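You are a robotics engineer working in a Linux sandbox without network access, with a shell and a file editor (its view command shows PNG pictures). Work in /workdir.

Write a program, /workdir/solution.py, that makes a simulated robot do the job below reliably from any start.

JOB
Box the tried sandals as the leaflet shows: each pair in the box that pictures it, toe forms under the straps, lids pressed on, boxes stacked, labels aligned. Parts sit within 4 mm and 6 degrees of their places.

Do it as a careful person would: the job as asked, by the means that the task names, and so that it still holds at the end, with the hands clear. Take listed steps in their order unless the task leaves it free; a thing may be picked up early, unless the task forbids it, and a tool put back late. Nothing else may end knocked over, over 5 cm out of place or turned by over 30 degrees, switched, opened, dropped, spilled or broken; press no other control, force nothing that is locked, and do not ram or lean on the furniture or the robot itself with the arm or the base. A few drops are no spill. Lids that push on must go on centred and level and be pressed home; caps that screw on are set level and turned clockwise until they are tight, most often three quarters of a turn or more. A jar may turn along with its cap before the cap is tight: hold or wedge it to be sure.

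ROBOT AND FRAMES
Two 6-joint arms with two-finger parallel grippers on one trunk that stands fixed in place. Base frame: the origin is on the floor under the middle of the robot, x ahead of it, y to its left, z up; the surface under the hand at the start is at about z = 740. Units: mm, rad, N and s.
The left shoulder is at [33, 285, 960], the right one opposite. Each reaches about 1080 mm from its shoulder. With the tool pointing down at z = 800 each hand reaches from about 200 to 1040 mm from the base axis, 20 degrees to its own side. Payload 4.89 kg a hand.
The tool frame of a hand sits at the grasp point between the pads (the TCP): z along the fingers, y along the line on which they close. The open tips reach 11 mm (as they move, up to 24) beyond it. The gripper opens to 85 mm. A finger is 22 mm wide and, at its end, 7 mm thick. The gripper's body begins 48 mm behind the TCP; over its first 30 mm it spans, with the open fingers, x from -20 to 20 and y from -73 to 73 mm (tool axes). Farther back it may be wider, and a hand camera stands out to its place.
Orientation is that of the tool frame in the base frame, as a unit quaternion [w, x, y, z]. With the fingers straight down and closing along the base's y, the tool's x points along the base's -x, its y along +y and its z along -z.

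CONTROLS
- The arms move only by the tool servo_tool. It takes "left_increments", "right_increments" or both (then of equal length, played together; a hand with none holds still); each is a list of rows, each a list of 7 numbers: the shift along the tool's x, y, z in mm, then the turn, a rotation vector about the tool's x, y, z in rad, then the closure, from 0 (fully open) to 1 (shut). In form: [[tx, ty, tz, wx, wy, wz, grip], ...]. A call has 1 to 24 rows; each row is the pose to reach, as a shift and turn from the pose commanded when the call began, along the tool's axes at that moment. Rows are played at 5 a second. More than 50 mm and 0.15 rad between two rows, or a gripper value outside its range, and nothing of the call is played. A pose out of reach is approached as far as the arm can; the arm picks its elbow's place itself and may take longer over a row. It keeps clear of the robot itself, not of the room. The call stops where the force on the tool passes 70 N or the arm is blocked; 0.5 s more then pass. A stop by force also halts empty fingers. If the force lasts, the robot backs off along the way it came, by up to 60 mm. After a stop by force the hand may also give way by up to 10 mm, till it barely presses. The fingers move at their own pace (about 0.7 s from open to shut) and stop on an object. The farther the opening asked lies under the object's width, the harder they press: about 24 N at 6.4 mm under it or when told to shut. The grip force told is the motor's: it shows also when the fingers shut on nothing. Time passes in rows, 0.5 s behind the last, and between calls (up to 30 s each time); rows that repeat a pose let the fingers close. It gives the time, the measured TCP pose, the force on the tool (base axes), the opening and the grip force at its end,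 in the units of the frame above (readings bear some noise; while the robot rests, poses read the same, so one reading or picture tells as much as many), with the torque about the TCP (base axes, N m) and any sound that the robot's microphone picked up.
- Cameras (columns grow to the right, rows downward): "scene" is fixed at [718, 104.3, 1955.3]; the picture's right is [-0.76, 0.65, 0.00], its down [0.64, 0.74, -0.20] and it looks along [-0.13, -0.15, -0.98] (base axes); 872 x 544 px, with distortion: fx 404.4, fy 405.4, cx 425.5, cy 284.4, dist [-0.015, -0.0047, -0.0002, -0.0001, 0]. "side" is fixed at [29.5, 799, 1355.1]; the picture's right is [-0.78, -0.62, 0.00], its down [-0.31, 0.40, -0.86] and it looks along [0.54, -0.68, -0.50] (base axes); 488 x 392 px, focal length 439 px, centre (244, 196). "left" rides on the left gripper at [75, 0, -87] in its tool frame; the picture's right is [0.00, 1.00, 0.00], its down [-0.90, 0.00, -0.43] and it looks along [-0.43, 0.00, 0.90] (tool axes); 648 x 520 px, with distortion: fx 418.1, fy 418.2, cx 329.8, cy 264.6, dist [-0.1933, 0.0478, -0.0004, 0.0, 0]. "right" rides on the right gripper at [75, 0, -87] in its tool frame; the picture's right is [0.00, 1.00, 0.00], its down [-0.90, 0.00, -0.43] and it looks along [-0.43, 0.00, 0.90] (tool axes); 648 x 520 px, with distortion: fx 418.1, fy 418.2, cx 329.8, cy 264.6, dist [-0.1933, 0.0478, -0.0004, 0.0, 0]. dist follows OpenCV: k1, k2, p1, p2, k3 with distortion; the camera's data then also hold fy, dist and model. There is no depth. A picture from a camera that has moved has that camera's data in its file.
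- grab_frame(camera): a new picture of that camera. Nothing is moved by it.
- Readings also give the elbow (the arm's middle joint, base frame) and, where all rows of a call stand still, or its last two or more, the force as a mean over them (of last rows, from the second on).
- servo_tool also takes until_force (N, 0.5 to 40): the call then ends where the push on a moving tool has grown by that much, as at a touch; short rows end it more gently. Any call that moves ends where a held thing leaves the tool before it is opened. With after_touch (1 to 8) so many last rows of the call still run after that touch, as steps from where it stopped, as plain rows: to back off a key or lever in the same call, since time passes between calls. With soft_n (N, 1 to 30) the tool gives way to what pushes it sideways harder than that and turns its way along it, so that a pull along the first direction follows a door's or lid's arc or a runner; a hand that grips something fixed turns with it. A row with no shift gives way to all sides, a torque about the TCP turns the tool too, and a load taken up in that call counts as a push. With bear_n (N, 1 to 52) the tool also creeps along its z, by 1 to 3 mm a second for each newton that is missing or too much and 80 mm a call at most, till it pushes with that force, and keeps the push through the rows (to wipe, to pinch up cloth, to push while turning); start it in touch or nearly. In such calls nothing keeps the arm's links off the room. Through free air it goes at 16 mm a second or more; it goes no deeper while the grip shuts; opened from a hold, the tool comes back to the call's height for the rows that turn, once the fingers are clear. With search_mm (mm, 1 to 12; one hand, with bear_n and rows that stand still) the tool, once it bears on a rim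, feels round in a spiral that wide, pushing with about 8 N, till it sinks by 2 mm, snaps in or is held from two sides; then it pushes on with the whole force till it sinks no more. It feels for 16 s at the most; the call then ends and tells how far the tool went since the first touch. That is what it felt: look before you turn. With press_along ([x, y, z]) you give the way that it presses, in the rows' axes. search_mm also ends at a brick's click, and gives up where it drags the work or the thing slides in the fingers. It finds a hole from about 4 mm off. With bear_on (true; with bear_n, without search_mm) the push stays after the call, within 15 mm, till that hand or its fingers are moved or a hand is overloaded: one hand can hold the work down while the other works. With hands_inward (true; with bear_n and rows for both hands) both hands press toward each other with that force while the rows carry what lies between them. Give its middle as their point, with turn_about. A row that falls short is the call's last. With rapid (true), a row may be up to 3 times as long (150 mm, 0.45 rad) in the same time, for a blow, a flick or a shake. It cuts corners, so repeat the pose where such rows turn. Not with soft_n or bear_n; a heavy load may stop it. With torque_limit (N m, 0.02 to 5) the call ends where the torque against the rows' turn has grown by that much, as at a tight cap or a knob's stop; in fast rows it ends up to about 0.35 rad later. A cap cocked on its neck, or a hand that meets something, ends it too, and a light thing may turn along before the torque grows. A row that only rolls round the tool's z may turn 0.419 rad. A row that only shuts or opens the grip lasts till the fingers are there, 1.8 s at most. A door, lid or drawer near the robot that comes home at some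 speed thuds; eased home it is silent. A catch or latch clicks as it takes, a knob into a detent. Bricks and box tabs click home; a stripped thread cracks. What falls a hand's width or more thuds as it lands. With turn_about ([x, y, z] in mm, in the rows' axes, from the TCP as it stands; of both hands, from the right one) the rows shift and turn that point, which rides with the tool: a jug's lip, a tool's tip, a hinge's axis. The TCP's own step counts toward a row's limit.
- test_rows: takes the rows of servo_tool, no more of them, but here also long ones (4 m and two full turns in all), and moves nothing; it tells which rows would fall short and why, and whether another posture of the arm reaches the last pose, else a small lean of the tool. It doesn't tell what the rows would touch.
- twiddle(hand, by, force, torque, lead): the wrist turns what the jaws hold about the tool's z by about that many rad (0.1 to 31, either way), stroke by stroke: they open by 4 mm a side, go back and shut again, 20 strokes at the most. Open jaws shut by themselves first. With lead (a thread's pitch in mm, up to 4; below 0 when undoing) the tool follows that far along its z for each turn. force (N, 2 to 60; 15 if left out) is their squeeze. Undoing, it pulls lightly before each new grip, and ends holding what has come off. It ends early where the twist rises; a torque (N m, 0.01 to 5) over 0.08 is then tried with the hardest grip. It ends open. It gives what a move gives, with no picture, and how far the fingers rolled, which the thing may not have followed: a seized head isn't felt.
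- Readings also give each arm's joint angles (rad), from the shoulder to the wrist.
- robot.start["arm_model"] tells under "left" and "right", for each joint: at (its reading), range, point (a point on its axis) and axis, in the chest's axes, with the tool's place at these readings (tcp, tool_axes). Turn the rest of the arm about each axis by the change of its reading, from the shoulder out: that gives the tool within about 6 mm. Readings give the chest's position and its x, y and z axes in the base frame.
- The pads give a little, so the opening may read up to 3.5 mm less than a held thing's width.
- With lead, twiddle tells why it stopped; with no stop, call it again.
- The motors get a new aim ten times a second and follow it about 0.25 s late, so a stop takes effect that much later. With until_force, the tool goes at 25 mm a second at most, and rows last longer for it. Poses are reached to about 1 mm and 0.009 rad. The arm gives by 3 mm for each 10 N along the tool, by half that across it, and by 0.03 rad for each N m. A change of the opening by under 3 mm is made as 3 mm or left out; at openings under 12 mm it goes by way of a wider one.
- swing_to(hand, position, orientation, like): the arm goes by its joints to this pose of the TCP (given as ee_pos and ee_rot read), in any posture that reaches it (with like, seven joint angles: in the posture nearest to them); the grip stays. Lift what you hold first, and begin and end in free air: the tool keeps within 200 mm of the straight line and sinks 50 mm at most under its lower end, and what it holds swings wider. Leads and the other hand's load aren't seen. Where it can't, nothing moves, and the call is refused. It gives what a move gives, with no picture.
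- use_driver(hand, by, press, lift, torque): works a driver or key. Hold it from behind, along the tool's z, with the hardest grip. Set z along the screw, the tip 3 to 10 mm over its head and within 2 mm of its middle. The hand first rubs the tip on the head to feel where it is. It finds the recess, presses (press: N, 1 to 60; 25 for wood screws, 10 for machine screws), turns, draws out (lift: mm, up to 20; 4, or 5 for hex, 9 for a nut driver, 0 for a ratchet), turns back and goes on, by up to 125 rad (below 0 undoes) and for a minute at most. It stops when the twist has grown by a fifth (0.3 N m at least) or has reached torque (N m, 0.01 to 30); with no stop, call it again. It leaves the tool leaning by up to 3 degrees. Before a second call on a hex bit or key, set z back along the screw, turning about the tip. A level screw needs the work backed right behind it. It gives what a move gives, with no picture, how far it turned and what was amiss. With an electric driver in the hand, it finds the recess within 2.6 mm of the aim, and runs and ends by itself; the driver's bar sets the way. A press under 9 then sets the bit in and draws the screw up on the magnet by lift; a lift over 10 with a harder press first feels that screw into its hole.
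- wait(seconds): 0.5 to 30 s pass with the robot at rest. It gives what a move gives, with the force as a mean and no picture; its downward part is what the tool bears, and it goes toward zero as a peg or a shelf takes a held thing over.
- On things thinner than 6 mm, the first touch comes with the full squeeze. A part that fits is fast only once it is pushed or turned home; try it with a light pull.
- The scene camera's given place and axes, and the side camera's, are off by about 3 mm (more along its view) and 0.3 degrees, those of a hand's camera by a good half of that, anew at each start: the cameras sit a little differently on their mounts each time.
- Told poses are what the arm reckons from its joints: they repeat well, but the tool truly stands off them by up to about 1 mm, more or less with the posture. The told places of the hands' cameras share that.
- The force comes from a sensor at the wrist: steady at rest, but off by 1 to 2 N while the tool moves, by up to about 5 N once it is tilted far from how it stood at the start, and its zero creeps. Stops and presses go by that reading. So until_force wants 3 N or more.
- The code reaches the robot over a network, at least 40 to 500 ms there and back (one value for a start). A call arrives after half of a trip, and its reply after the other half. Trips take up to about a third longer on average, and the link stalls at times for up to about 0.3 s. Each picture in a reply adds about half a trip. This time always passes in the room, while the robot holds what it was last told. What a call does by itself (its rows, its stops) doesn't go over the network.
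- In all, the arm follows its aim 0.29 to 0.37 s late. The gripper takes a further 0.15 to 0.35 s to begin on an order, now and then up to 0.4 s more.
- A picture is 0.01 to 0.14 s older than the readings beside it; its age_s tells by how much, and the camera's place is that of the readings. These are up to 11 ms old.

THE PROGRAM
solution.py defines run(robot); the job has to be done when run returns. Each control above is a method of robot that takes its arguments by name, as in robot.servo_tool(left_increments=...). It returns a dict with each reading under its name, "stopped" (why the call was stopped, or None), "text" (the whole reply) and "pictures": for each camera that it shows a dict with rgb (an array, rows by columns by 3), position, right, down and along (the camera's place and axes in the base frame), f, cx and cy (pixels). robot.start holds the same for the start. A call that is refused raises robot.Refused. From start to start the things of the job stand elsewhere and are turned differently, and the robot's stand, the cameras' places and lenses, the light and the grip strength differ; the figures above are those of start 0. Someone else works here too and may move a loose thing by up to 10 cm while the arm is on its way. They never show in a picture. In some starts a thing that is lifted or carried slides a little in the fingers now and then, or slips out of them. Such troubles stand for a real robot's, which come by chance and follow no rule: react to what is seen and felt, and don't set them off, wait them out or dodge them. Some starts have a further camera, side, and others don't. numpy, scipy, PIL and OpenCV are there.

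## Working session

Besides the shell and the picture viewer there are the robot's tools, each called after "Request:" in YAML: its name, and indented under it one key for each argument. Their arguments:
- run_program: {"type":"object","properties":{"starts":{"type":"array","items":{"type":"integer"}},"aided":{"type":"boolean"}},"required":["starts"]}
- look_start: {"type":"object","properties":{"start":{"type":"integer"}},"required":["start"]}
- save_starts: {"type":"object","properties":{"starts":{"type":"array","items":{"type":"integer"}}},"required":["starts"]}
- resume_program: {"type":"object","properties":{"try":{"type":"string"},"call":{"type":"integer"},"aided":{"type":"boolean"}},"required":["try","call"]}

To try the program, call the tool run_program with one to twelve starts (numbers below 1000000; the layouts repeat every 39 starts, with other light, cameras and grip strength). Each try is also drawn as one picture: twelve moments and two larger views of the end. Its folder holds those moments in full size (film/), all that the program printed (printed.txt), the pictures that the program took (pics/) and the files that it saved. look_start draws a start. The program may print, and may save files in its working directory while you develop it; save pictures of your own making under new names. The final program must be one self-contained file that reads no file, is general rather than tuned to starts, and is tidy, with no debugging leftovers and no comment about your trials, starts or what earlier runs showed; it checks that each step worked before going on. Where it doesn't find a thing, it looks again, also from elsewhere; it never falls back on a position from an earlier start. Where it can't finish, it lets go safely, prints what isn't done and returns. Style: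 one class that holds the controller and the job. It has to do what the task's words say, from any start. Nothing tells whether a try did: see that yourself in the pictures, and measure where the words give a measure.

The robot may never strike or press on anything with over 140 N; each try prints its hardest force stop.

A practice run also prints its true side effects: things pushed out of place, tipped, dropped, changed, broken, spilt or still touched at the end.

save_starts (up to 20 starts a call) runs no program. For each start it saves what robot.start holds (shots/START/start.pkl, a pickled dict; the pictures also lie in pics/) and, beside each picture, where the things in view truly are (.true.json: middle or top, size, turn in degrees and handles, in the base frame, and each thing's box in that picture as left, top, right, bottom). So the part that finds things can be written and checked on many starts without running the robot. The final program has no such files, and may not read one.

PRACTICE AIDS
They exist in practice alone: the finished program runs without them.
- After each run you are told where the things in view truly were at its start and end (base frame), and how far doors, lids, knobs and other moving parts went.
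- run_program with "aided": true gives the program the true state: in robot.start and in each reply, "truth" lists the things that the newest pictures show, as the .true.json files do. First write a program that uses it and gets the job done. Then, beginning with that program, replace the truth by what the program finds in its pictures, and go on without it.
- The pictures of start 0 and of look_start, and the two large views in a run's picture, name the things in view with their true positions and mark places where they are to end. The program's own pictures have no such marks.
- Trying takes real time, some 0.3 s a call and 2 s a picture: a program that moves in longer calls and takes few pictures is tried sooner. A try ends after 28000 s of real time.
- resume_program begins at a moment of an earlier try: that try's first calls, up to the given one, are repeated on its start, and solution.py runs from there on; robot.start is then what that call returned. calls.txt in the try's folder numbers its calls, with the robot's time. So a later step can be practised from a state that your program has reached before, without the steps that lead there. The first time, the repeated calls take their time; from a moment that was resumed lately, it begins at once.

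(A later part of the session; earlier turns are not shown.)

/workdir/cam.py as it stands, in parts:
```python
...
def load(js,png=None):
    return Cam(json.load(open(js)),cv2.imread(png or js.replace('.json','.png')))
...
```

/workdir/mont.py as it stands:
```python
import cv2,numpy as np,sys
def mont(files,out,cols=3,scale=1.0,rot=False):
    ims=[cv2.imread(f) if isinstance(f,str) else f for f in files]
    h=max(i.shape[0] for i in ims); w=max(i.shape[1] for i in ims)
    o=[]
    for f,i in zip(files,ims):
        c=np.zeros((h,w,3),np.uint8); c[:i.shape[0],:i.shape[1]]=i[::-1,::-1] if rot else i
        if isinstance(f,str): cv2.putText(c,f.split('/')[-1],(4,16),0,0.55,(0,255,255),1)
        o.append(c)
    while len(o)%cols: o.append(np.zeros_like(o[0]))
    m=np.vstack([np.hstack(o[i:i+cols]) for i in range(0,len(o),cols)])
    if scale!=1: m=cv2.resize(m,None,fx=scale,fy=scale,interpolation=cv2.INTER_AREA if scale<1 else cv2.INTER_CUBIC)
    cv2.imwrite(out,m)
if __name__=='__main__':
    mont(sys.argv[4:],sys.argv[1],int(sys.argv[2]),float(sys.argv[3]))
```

```bash
cd /workdir
python - <<'EOF'
from mont import mont; import cv2,numpy as np
d='runs/021_start32/'
g=lambda i:(255*(i/255.)**0.7).astype('u1')
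ims=[g(cv2.imread(d+n+'.png')) for n in('box_left0','box_right3','lid_left0')]
z=lambda f,x,y:cv2.resize(g(cv2.imread(f))[y:y+130,x:x+162],None,fx=4,fy=4,interpolation=cv2.INTER_CUBIC)
ims+=[z(d+'box_left0.png',70,10),z(d+'box_left0.png',420,220),z('runs/021_start7/cora_right0.png',130,110)]
mont(ims,'tmp/a.png',3,0.8)
EOF
```

```text
(no output)
```

View /workdir/tmp/a.png

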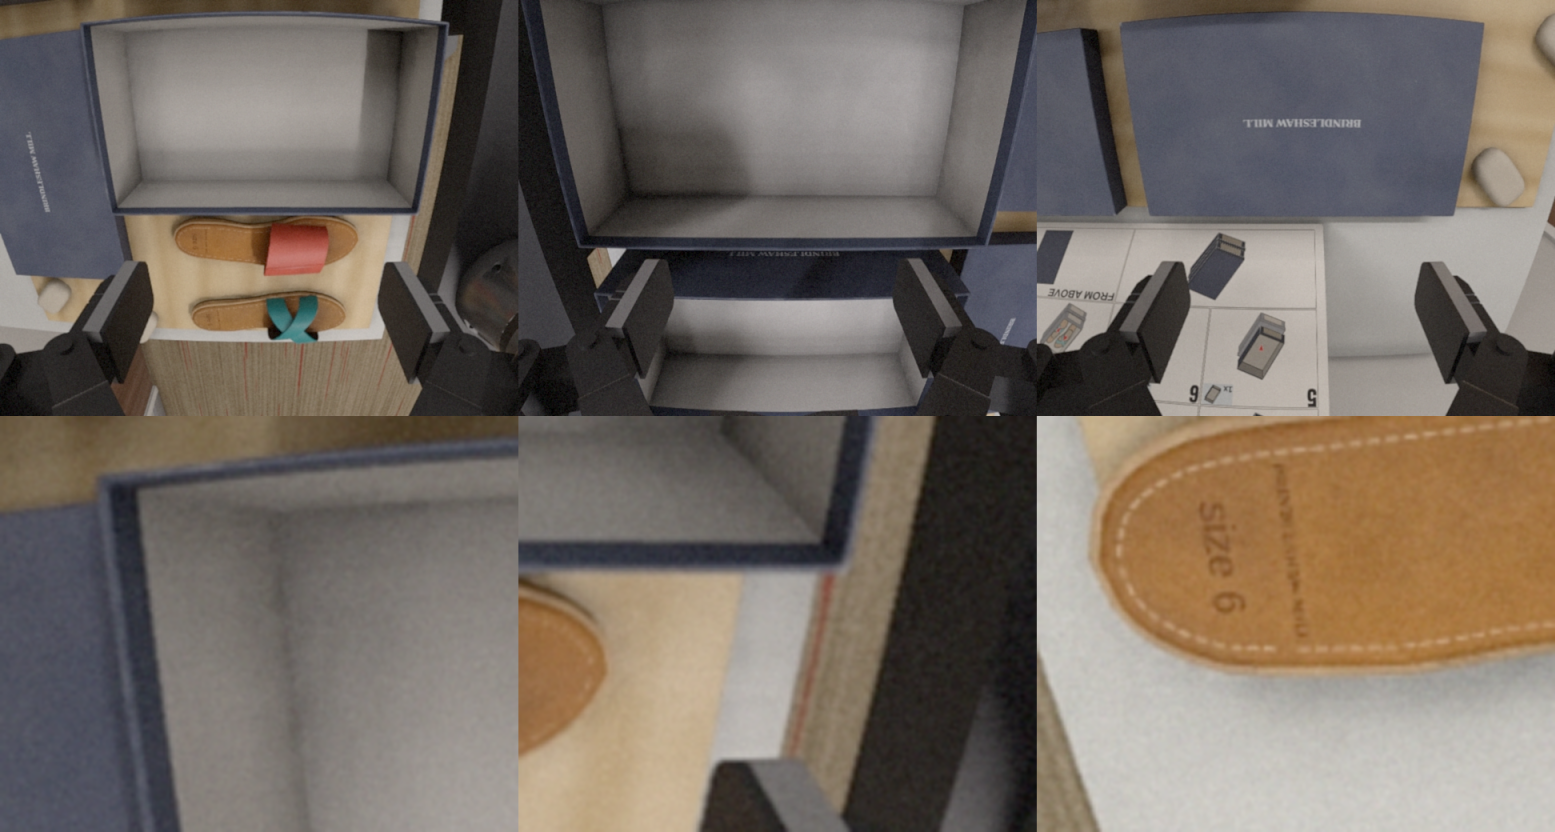

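```bash
cd /workdir; ls; echo; cat dev0.py; echo ------; cat dbg.py; echo ------; cat collect.txt
```

```text
ba.py
base.py
base2.py
cam.py
collect.txt
dbg.py
dev0.py
leaf.py
lf.py
lf2.py
lf3.py
m1.py
m2.py
mont.py
pics
runs
shots
solution.py
start0
stats.py
summ.py
summ2.py
tmp

import cv2
import numpy as np
from scipy.spatial.transform import Rotation

HANDS = ('left', 'right')
SIDE = {'left': 1, 'right': -1}
DOWN = np.diag([-1.0, 1.0, -1.0])
CAMERA = np.array([75.0, 0.0, -87.0])


def vec(*values):
    return np.array(values, float)


def turn(yaw=0.0, pitch=0.0, roll=0.0):
    return Rotation.from_euler('ZYX', [yaw, pitch, roll], degrees=True).as_matrix()


def wrap(angle, period=360.0):
    return (angle + period / 2) % period - period / 2


class Packer:
    def __init__(self, robot):
        self.robot = robot
        self.state = robot.start
        self.aim = {hand: self.pose(hand) for hand in HANDS}
        self.grip = {hand: float(np.clip(1 - self.state[hand + '_width'] / 85.3, 0, 1)) for hand in HANDS}

    def pose(self, hand):
        w, x, y, z = self.state[hand + '_ee_rot']
        return vec(*self.state[hand + '_ee_pos']), Rotation.from_quat([x, y, z, w]).as_matrix()

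    def force(self, hand):
        return vec(*self.state[hand + '_force'])

    @staticmethod
    def heading(hand, point):
        x, y = point[0] - 60, point[1] - 420 * SIDE[hand]
        return np.degrees(np.arctan2(y, x) + SIDE[hand] * np.arcsin(133 / max(np.hypot(x, y), 140)))

    @staticmethod
    def spare_reach(hand, point):
        radius = np.hypot(point[0] - 60, point[1] - 420 * SIDE[hand])
        return 816 - np.hypot(np.sqrt(max(radius ** 2 - 133 ** 2, 0)) - 100, point[2] + 242 - 960)

    def reachable(self, hand, point):
        point = vec(*point)
        while self.spare_reach(hand, point) < 20:
            point -= turn(self.heading(hand, point)) @ vec(5, 0, 0)
        return point

    def line(self, hand, point, axes, step=40.0, spin=7.5, count=1):
        ends = []
        for p, r in (self.aim[hand], (point, axes)):
            angles = Rotation.from_matrix(r @ DOWN).as_euler('ZYX', degrees=True)
            heading = self.heading(hand, p)
            angles[0] = heading + wrap(angles[0] - heading)
            ends.append(np.concatenate([p, angles]))
        change = ends[1] - ends[0]
        count = int(np.ceil(max(count, np.linalg.norm(change[:3]) / step, np.linalg.norm(change[3:]) / spin)))
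        steps = [ends[0] + change * k / count for k in range(1, count + 1)]
        return [(s[:3], turn(*s[3:]) @ DOWN) for s in steps]

    def rows(self, hand, poses):
        p0, r0 = self.aim[hand]
        return [[*map(float, r0.T @ (p - p0)), *map(float, Rotation.from_matrix(r0.T @ r).as_rotvec()), self.grip[hand]]
                for p, r in poses]

    def play(self, paths, **options):
        for first in range(0, max(map(len, paths.values())), 20):
            parts = {hand: path[first:first + 20] for hand, path in paths.items()}
            self.state = self.robot.servo_tool(**{hand + '_increments': self.rows(hand, part) for hand, part in parts.items()}, **options)
            for hand, part in parts.items():
                point, axes = self.pose(hand)
                point = point - vec(0.15, 0.15, 0.3) * self.force(hand)
                strayed = (np.linalg.norm(point - part[-1][0]) > 2
                           or Rotation.from_matrix(axes.T @ part[-1][1]).magnitude() > 0.03)
                self.aim[hand] = (point, axes) if strayed or self.state['stopped'] else part[-1]
            if self.state['stopped']:
                break
        return self.state['stopped']

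    def move(self, hand, point, axes=None, step=40.0, hold=0, **options):
        path = self.line(hand, vec(*point), self.aim[hand][1] if axes is None else axes, step)
        return self.play({hand: path + path[-1:] * hold}, **options)

    def move_both(self, goals, step=40.0, **options):
        count = max(len(self.line(hand, *goal, step)) for hand, goal in goals.items())
        return self.play({hand: self.line(hand, *goal, step, count=count) for hand, goal in goals.items()}, **options)
------

import json
def snap(b,cam,name):
    r=b.robot.grab_frame(camera=cam); pic=r['pictures'][cam]
    cv2.imwrite(f'{name}.png',pic['rgb'][:,:,::-1])
    d={k:np.asarray(v).tolist() for k,v in pic.items() if k!='rgb'}
    d['truth']=r.get('truth'); d['cam']=cam; d['state']={k:v for k,v in b.state.items() if k.endswith(('pos','rot','width'))}
    json.dump(d,open(f'{name}.json','w')); return r.get('truth')
def say(b,h,t=''):
    l=b.state; print(f"{t} {h} {l[h+'_ee_pos']} F {l[h+'_force']} w {l[h+'_width']} gf {l[h+'_gripper_force']} {str(l['stopped'])[:40]} t {l['time']}")
------
def run(robot):
    b=Packer(robot); T={}
    def add(tr):
        for t in tr: T[t['name'],tuple(np.round(np.array(t['centre'])/8))]=t
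    def view(h,p,d,yaw,name,off=(0,0)):
        R=turn(yaw)@DOWN; c=vec(p[0]+off[0],p[1]+off[1],p[2]+d)-turn(yaw)@vec(d*0.18,0,0)
        g=b.reachable(h,c-R@CAMERA)
        if np.linalg.norm(g[:2]-b.aim[h][0][:2])>200: b.move(h,[*b.aim[h][0][:2],max(b.aim[h][0][2],980)]); b.move(h,[*g[:2],max(g[2],980)],R)
        s=b.move(h,g,R,hold=1)
        if s or np.linalg.norm(b.pose(h)[0]-g)>3: say(b,h,f'SHORT {name} {np.round(g)} yaw {yaw}')
        add(snap(b,h,name))
    for k,(x,pitch) in enumerate(((330,0),(560,0),(760,-6))):
        b.move_both({h:(vec(x,250*SIDE[h],1110),turn(0,pitch)@DOWN) for h in HANDS})
        for h in HANDS:
            if np.linalg.norm(b.pose(h)[0]-vec(x,250*SIDE[h],1110))>3: say(b,h,'SHORT survey')
            add(snap(b,h,f'sv_{h}{k}'))
    park=lambda h:(vec(330,560*SIDE[h],1080),DOWN)
    b.move_both({h:park(h) for h in HANDS}); add(snap(b,'scene','scene'))
    L=list(T.values()); box=[t for t in L if t['name']=='coral sandal box'][0]['centre']
    for h in HANDS:
        for k,(d,yaw) in enumerate(((280,90),(330,0),(280,-90),(190,-90))): view(h,[*box[:2],845],d,yaw,f'box_{h}{k}')
        for i,t in enumerate(L):
            if (t['centre'][1]>box[1]-108)!=(h=='left'): continue
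            c=t['centre']; n=t['name']
            if 'sandal' in n and 'box' not in n:
                yaw=b.heading(h,c)+wrap(t['yaw']+90-b.heading(h,c),180)
                view(h,[*c[:2],762],260,yaw,f'{n[:4]}_{h}0'); view(h,[*c[:2],762],200,yaw,f'{n[:4]}_{h}1',(turn(yaw)@vec(-70,0,0))[:2])
            if 'toe' in n:
                yaw=b.heading(h,c)+wrap(t['yaw']+90-b.heading(h,c),180)
                view(h,[*c[:2],758],240,b.heading(h,c),f'toe{i}_{h}0'); view(h,[*c[:2],758],170,yaw,f'toe{i}_{h}1',(turn(yaw)@vec(-60,0,0))[:2])
            if 'lid' in n: view(h,[*c[:2],777],290,0,f'lid_{h}0')
            if 'lagoon' in n: view(h,[*c[:2],845],280,-90,f'lagoon_{h}0')
        b.move(h,[*b.aim[h][0][:2],1080]); b.move(h,*park(h))
    for h,p,yaw in(('right',(box[0]-164,box[1],845),0),('right',(box[0]-164,box[1],975),0),('left',(box[0]+164,box[1],975),-180),('left',(box[0]-164,box[1],845),0)):
        path=b.line(h,vec(*p),turn(yaw)@DOWN,step=100,spin=20)
        r=robot.test_rows(**{h+'_increments':b.rows(h,path)})
        if 'every' not in r['text']: print(h,p,r['text'][:200])
```

```bash
cd /workdir; echo -----; cat cam.py; echo -----; cat mont.py; echo ----; ls runs; ls runs/021_start7 | head -100
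```

```text
-----
import numpy as np, cv2, json
class Cam:
    def __init__(s,d,rgb=None):
        s.p=np.array(d['position'],float)
        A=np.array([d['right'],d['down'],d['along']],float)
        U,_,V=np.linalg.svd(A); s.A=U@V
        s.fx=d['f']; s.fy=d.get('fy',d['f']); s.cx=d['cx']; s.cy=d['cy']
        s.k=np.array(d.get('dist',[0]*5),float); s.rgb=d.get('rgb',rgb)
    def project(s,P):
        q=(np.asarray(P,float)-s.p)@s.A.T
        z=np.maximum(q[...,2],1e-3)
        x=q[...,0]/z; y=q[...,1]/z; r2=np.minimum(x*x+y*y,2.5)
        k1,k2,p1,p2,k3=s.k
        g=1+r2*(k1+r2*(k2+r2*k3))
        xd=x*g+2*p1*x*y+p2*(r2+2*x*x); yd=y*g+p1*(r2+2*y*y)+2*p2*x*y
        return np.stack([s.fx*xd+s.cx,s.fy*yd+s.cy],-1)
    def ray(s,uv):
        uv=np.asarray(uv,float)
        xd=(uv[...,0]-s.cx)/s.fx; yd=(uv[...,1]-s.cy)/s.fy
        x,y=xd.copy(),yd.copy(); k1,k2,p1,p2,k3=s.k
        for _ in range(25):
            r2=x*x+y*y; g=1+r2*(k1+r2*(k2+r2*k3))
            x,y=(xd-2*p1*x*y-p2*(r2+2*x*x))/g,(yd-p1*(r2+2*y*y)-2*p2*x*y)/g
        return np.stack([x,y,np.ones_like(x)],-1)@s.A
    def onz(s,uv,z):
        d=s.ray(uv); t=(z-s.p[2])/d[...,2]
        return s.p+d*t[...,None]
    def sample(s,P,img=None,interp=cv2.INTER_CUBIC):
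        uv=s.project(P).astype(np.float32)
        return cv2.remap(s.rgb if img is None else img,uv[...,0],uv[...,1],interp)
def load(js,png=None):
    return Cam(json.load(open(js)),cv2.imread(png or js.replace('.json','.png')))
def plane(o,u,v,w,h,res):
    a,b=np.meshgrid((np.arange(int(w*res))+.5)/res,(np.arange(int(h*res))+.5)/res)
    return np.array(o,float)+a[...,None]*np.array(u,float)+b[...,None]*np.array(v,float)
-----
import cv2,numpy as np,sys
def mont(files,out,cols=3,scale=1.0,rot=False):
    ims=[cv2.imread(f) if isinstance(f,str) else f for f in files]
    h=max(i.shape[0] for i in ims); w=max(i.shape[1] for i in ims)
    o=[]
    for f,i in zip(files,ims):
        c=np.zeros((h,w,3),np.uint8); c[:i.shape[0],:i.shape[1]]=i[::-1,::-1] if rot else i
        if isinstance(f,str): cv2.putText(c,f.split('/')[-1],(4,16),0,0.55,(0,255,255),1)
        o.append(c)
    while len(o)%cols: o.append(np.zeros_like(o[0]))
    m=np.vstack([np.hstack(o[i:i+cols]) for i in range(0,len(o),cols)])
    if scale!=1: m=cv2.resize(m,None,fx=scale,fy=scale,interpolation=cv2.INTER_AREA if scale<1 else cv2.INTER_CUBIC)
    cv2.imwrite(out,m)
if __name__=='__main__':
    mont(sys.argv[4:],sys.argv[1],int(sys.argv[2]),float(sys.argv[3]))
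----
003_start6
004_start6
005_start6
006_start2
007_start2
008_start2
009_start2
010_start2
011_start2
012_start2
013_start2
014_start2
015_start2
016_start2
017_start2
018_start2
019_start2
020_start1
020_start38
021_start10
021_start19
021_start23
021_start32
021_start33
021_start38
021_start4
021_start7
box_left0.json
box_left0.png
box_left1.json
box_left1.png
box_left2.json
box_left2.png
box_left3.json
box_left3.png
box_right0.json
box_right0.png
box_right1.json
box_right1.png
box_right2.json
box_right2.png
box_right3.json
box_right3.png
calls.txt
cora_left0.json
cora_left0.png
cora_left1.json
cora_left1.png
cora_right0.json
cora_right0.png
cora_right1.json
cora_right1.png
film
film.png
lagoon_right0.json
lagoon_right0.png
lid_left0.json
lid_left0.png
lid_right0.json
lid_right0.png
pics
printed.txt
scene.json
scene.png
solution.py
sv_left0.json
sv_left0.png
sv_left1.json
sv_left1.png
sv_left2.json
sv_left2.png
sv_right0.json
sv_right0.png
sv_right1.json
sv_right1.png
sv_right2.json
sv_right2.png
teal_left0.json
teal_left0.png
teal_left1.json
teal_left1.png
teal_right0.json
teal_right0.png
teal_right1.json
teal_right1.png
toe1_left0.json
toe1_left0.png
toe1_left1.json
toe1_left1.png
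toe3_right0.json
toe3_right0.png
toe3_right1.json
toe3_right1.png
toe6_left0.json
toe6_left0.png
toe6_left1.json
toe6_left1.png
toe8_right0.json
toe8_right0.png
toe8_right1.json
toe8_right1.png
```

View /workdir/start0/pics/000_scene.png

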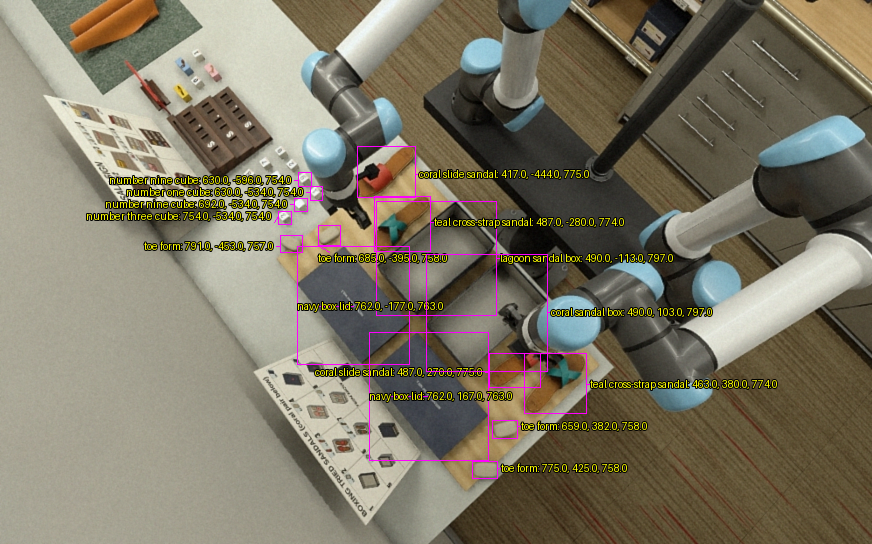

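```bash
cd /workdir; d=runs/021_start7; python mont.py tmp/m.png 3 0.8 $d/sv_left{0,1,2}.png $d/sv_right{0,1,2}.png; python - <<'E'
import json
d=json.load(open('runs/021_start7/sv_left1.json'))
for t in d['truth']: print(t)
print({k:v for k,v in d.items() if k!='truth'})
E
```

```text
{'name': 'coral slide sandal', 'centre': [493.0, -461.0, 773.0], 'size': [239.0, 80.0, 52.0], 'yaw': -10.0, 'tilt': 8, 'foot_top_z': [739.0, 807.0]}
{'name': 'toe form', 'centre': [735.0, 385.0, 758.0], 'size': [70.0, 40.0, 18.0], 'yaw': -174.0, 'tilt': 0, 'foot_top_z': [749.0, 768.0]}
{'name': 'coral slide sandal', 'centre': [537.0, 270.0, 775.0], 'size': [239.0, 80.0, 52.0], 'yaw': 177.0, 'tilt': 0, 'foot_top_z': [749.0, 801.0]}
{'name': 'toe form', 'centre': [732.0, -458.0, 756.0], 'size': [70.0, 40.0, 18.0], 'yaw': -56.0, 'tilt': 12, 'foot_top_z': [739.0, 773.0]}
{'name': 'lagoon sandal box', 'centre': [540.0, -113.0, 797.0], 'size': [174.0, 300.0, 96.0], 'yaw': -90.0, 'tilt': 0, 'foot_top_z': [749.0, 845.0]}
{'name': 'teal cross-strap sandal', 'centre': [554.0, 427.0, 774.0], 'size': [230.0, 78.0, 49.0], 'yaw': -4.0, 'tilt': 0, 'foot_top_z': [749.0, 798.0]}
{'name': 'toe form', 'centre': [842.0, 416.0, 758.0], 'size': [70.0, 40.0, 18.0], 'yaw': -89.0, 'tilt': 0, 'foot_top_z': [749.0, 768.0]}
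{'name': 'teal cross-strap sandal', 'centre': [537.0, -280.0, 774.0], 'size': [230.0, 78.0, 49.0], 'yaw': 3.0, 'tilt': 0, 'foot_top_z': [749.0, 798.0]}
{'name': 'toe form', 'centre': [830.0, -452.0, 756.0], 'size': [70.0, 40.0, 18.0], 'yaw': 6.0, 'tilt': 22, 'foot_top_z': [739.0, 774.0]}
{'name': 'navy box lid', 'centre': [812.0, 167.0, 763.0], 'size': [181.0, 307.0, 28.0], 'yaw': 180.0, 'tilt': 0, 'foot_top_z': [749.0, 777.0]}
{'name': 'navy box lid', 'centre': [812.0, -177.0, 763.0], 'size': [181.0, 307.0, 28.0], 'yaw': 180.0, 'tilt': 0, 'foot_top_z': [749.0, 777.0]}
{'name': 'coral sandal box', 'centre': [540.0, 103.0, 797.0], 'size': [174.0, 300.0, 96.0], 'yaw': -90.0, 'tilt': 0, 'foot_top_z': [749.0, 845.0]}
{'name': 'returns board', 'centre': [640.0, -5.0, 744.0], 'size': [880.0, 530.0, 9.0], 'yaw': -90.0, 'tilt': 0, 'foot_top_z': [740.0, 749.0]}
{'position': [484.6, 250.4, 1197.2], 'right': [0.005, 1.0, -0.0007], 'down': [0.902, -0.0042, 0.4316], 'along': [0.4316, -0.0027, -0.902], 'f': 418.1, 'cx': 329.8, 'cy': 264.6, 'fy': 418.2, 'dist': [-0.1933, 0.0478, -0.0004, 0.0, 0.0], 'model': 'radial', 'age_s': 0.031, 'cam': 'left', 'state': {'left_ee_pos': [560.0, 250.1, 1109.8], 'left_ee_rot': [0.001, 0.002, 1.0, 0.0], 'left_width': 85.3, 'right_ee_pos': [560.2, -250.2, 1110.2], 'right_ee_rot': [0.0, 0.0, 1.0, 0.001], 'right_width': 85.3}}
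```

View /workdir/tmp/m.png

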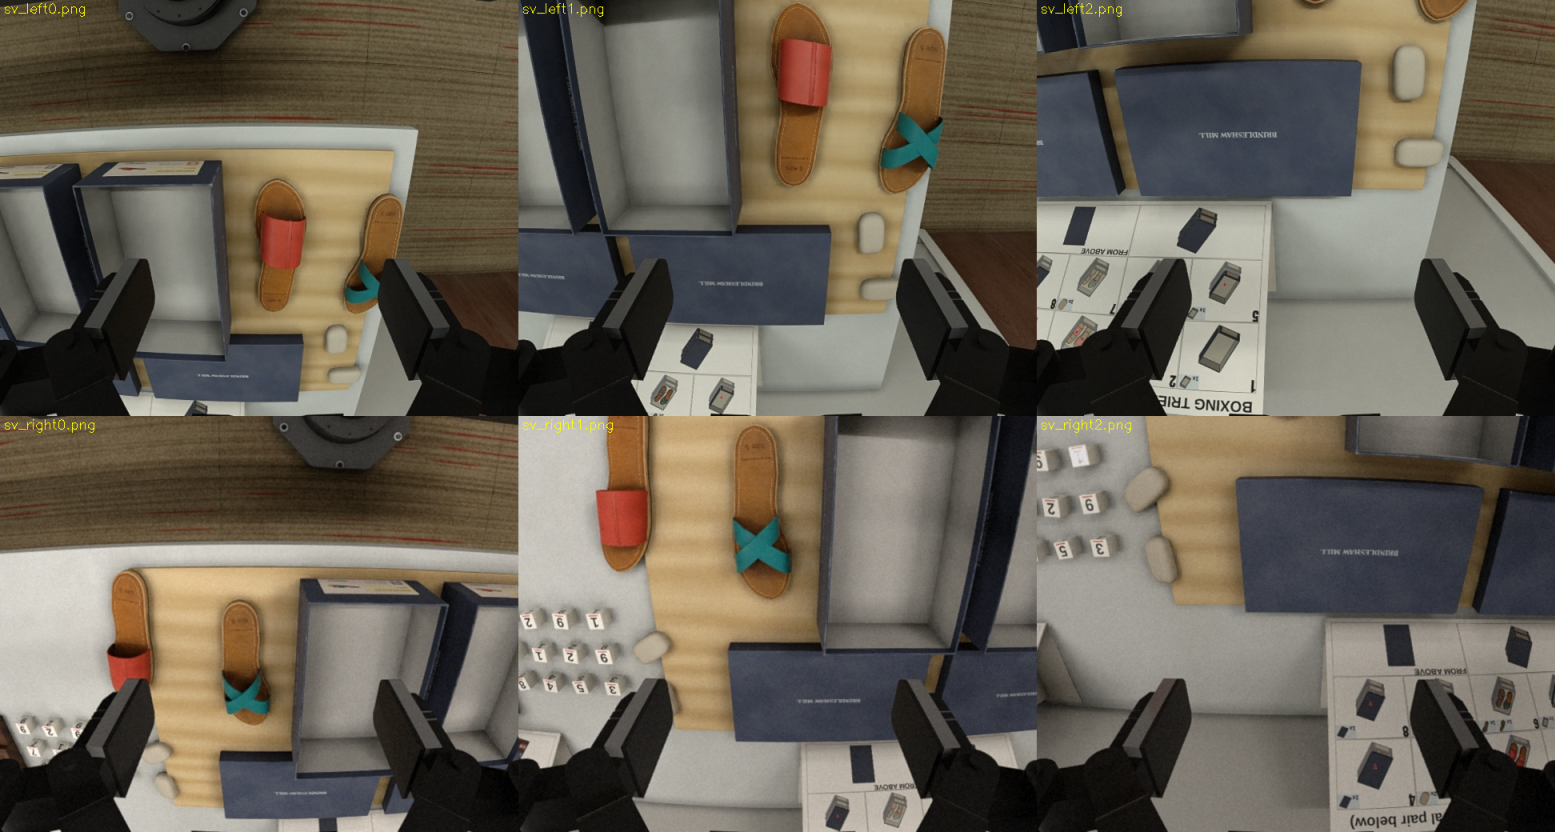

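```bash
cd /workdir; python mont.py tmp/m.png 3 0.85 runs/021_start7/{cora_right0,teal_left1,box_left0}.png runs/021_start33/{cora_left1,teal_right0}.png $(ls runs/021_start33/toe*_right1.png | head -1)
```

```text
(no output)
```

View /workdir/tmp/m.png

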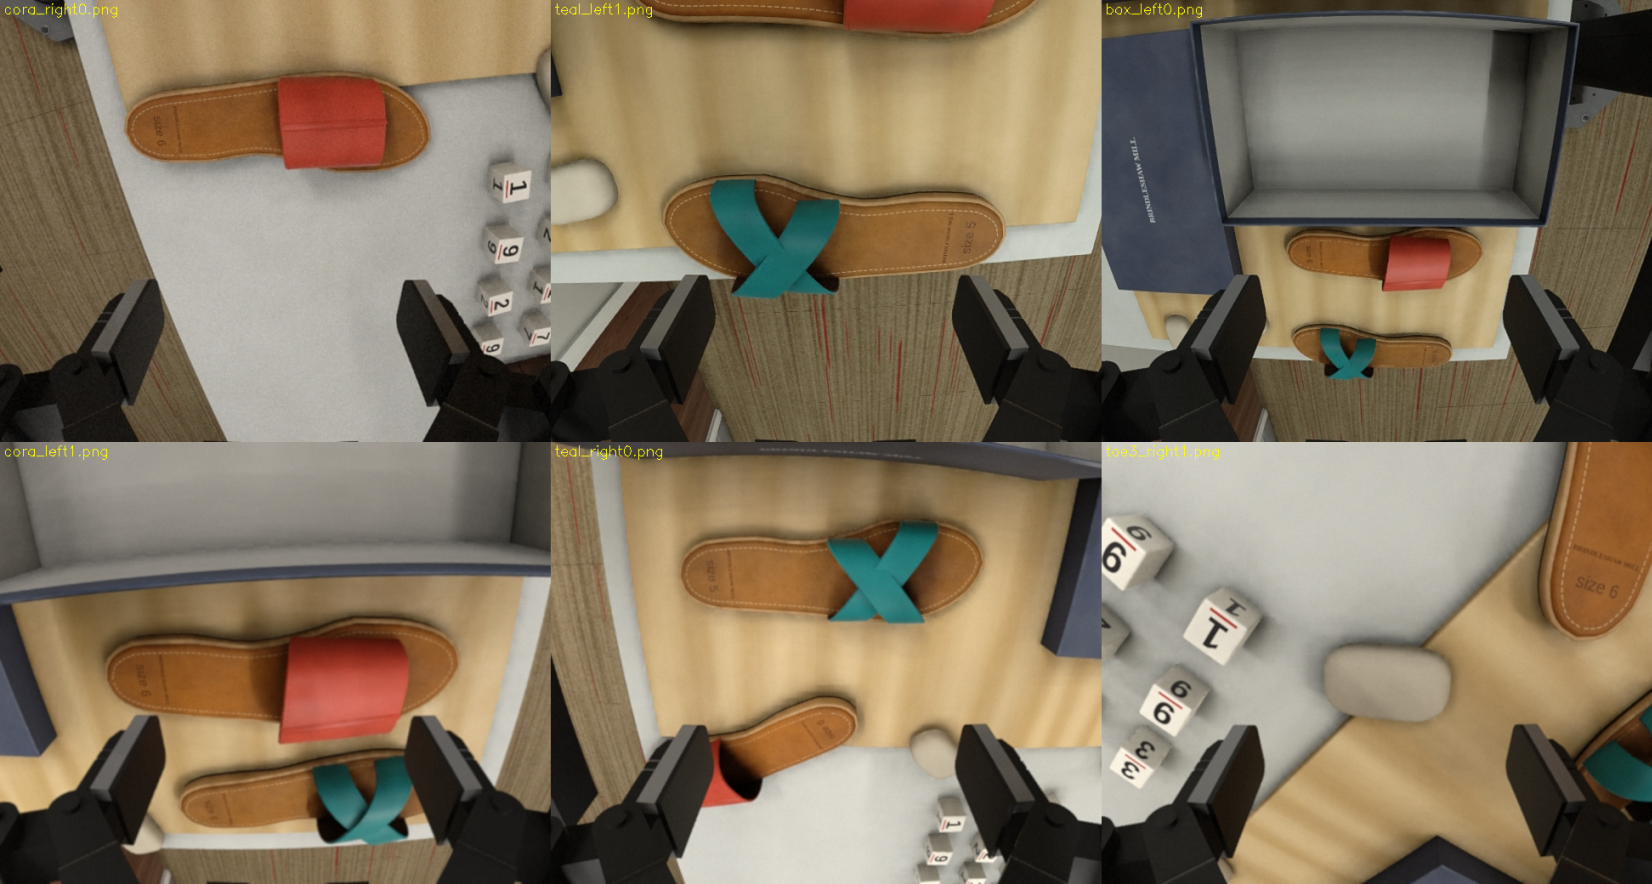

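```bash
cd /workdir; cat > tmp/z.py <<'E'
import cv2,numpy as np,glob
from mont import mont
def crop(f,x,y,w=160,h=110,s=4): return cv2.resize(cv2.imread(f)[y:y+h,x:x+w],None,fx=s,fy=s,interpolation=cv2.INTER_CUBIC)
ims=[crop('runs/021_start7/cora_right0.png',135,95),crop('runs/021_start33/cora_left1.png',115,200),crop('runs/021_start7/teal_left1.png',120,190),crop('runs/021_start33/teal_right0.png',370,85)]
mont(ims,'tmp/m.png',2)
E
PYTHONPATH=. python tmp/z.py; ls runs/015_start2 runs/017_start2 runs/011_start2 | grep png | tr '\n' ' '
```

```text
film.png l2.png l4.png r2.png r4.png a0.png a1.png a2.png a3.png a4.png a5.png b0.png b1.png b2.png b3.png b4.png b5.png film.png a0.png a1.png a2.png a3.png a4.png a5.png a6.png au.png b0.png b1.png b2.png b3.png b4.png b5.png b6.png bu.png film.png Traceback (most recent call last):
  File "/workdir/tmp/z.py", line 1, in <module>
    import cv2,numpy as np,glob
ModuleNotFoundError: No module named 'cv2'
```

View /workdir/tmp/m.png

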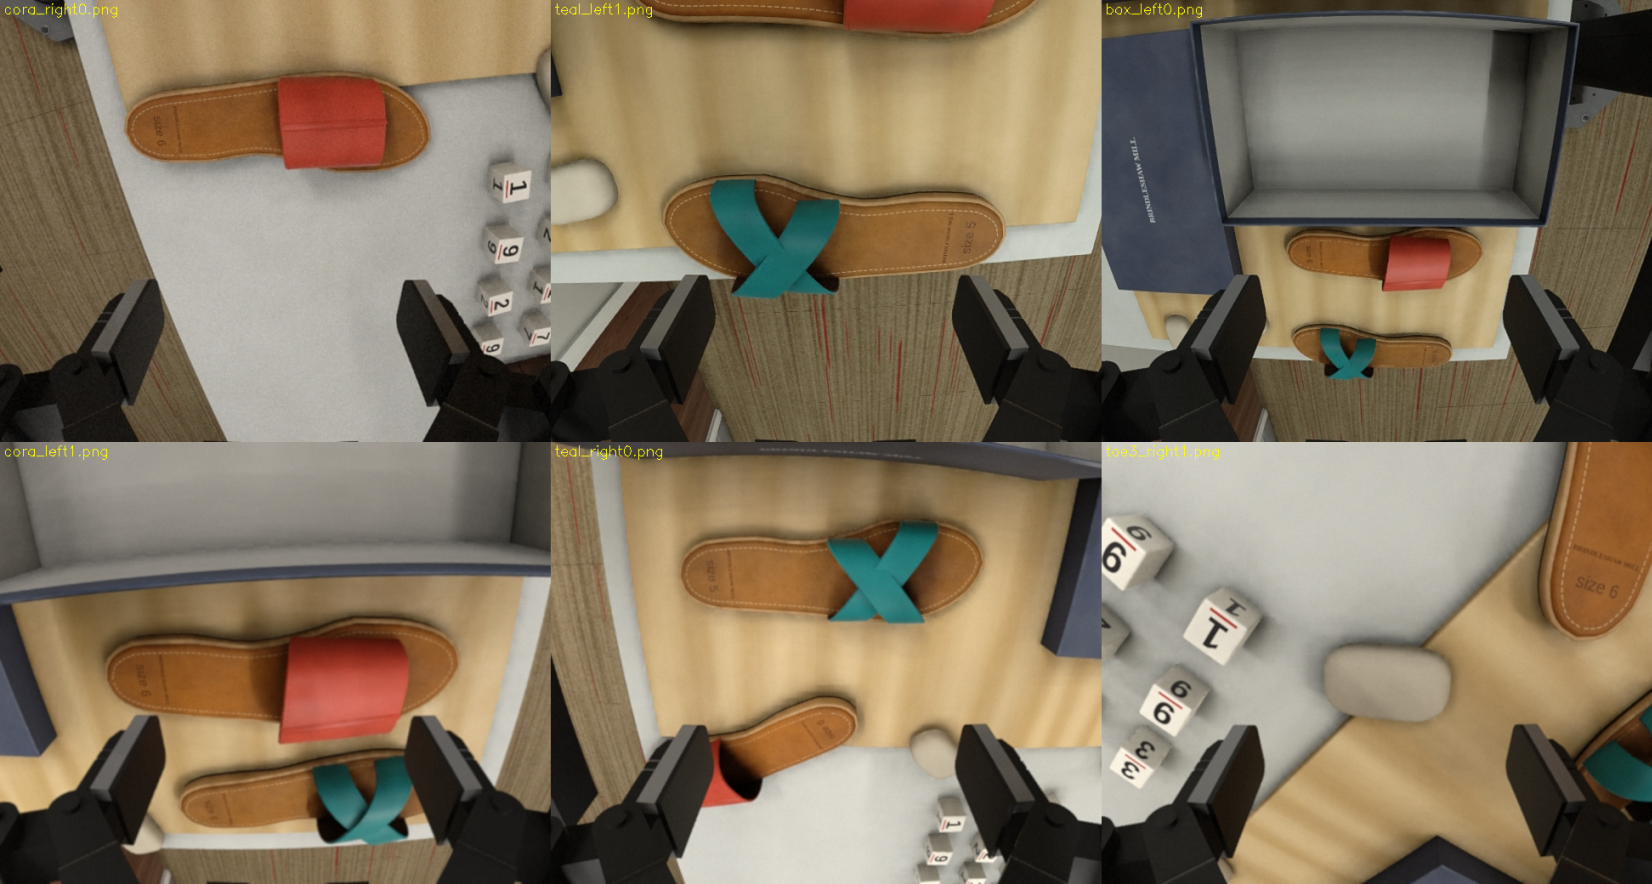

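```bash
cd /workdir; python - < tmp/z.py && echo ok
```

```text
ok
```

View /workdir/tmp/m.png

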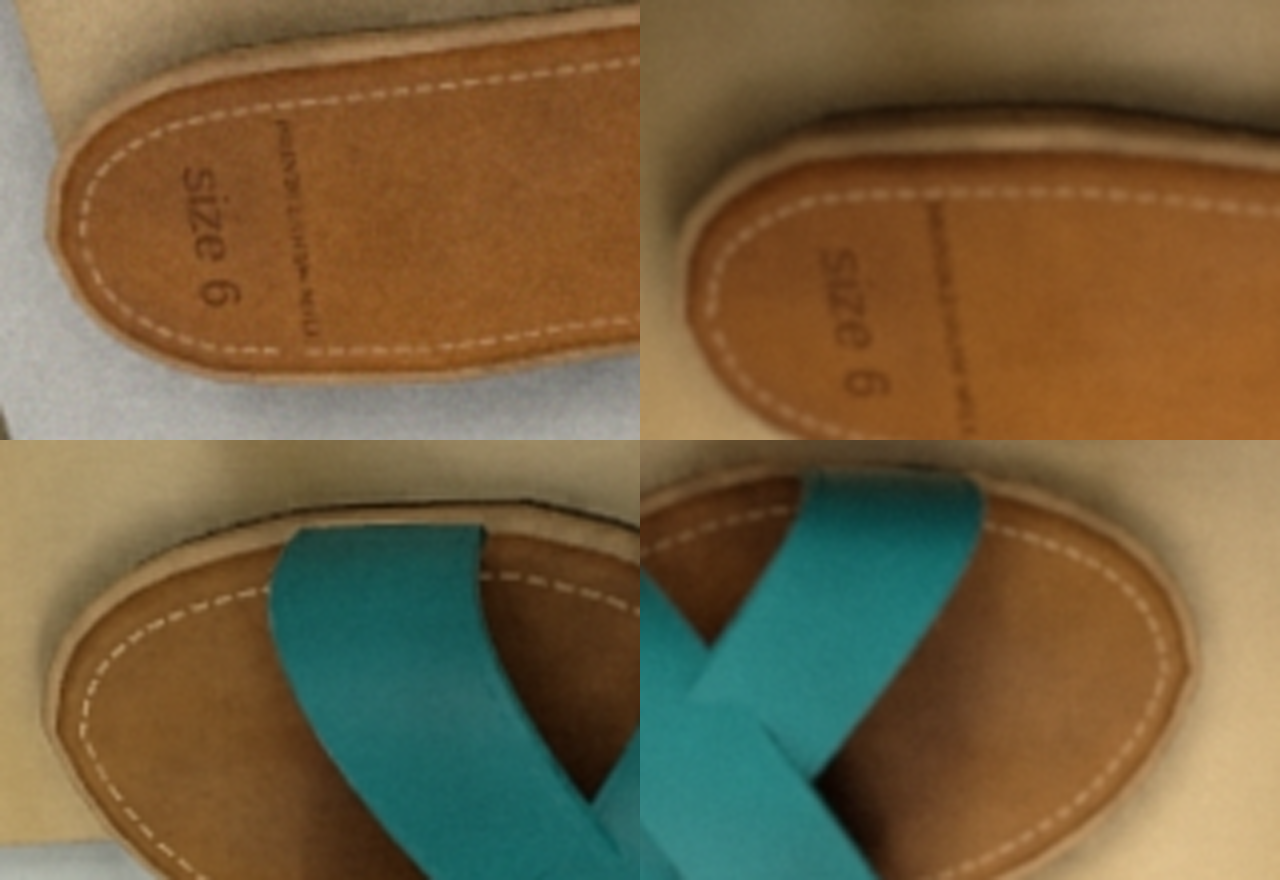

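```bash
cd /workdir; python mont.py tmp/m.png 4 0.62 runs/011_start2/{l2,r2,l4,r4}.png runs/015_start2/{a1,a2,b3,b5}.png runs/017_start2/{a1,a3,a5,b6}.png && echo ok
```

```text
ok
```

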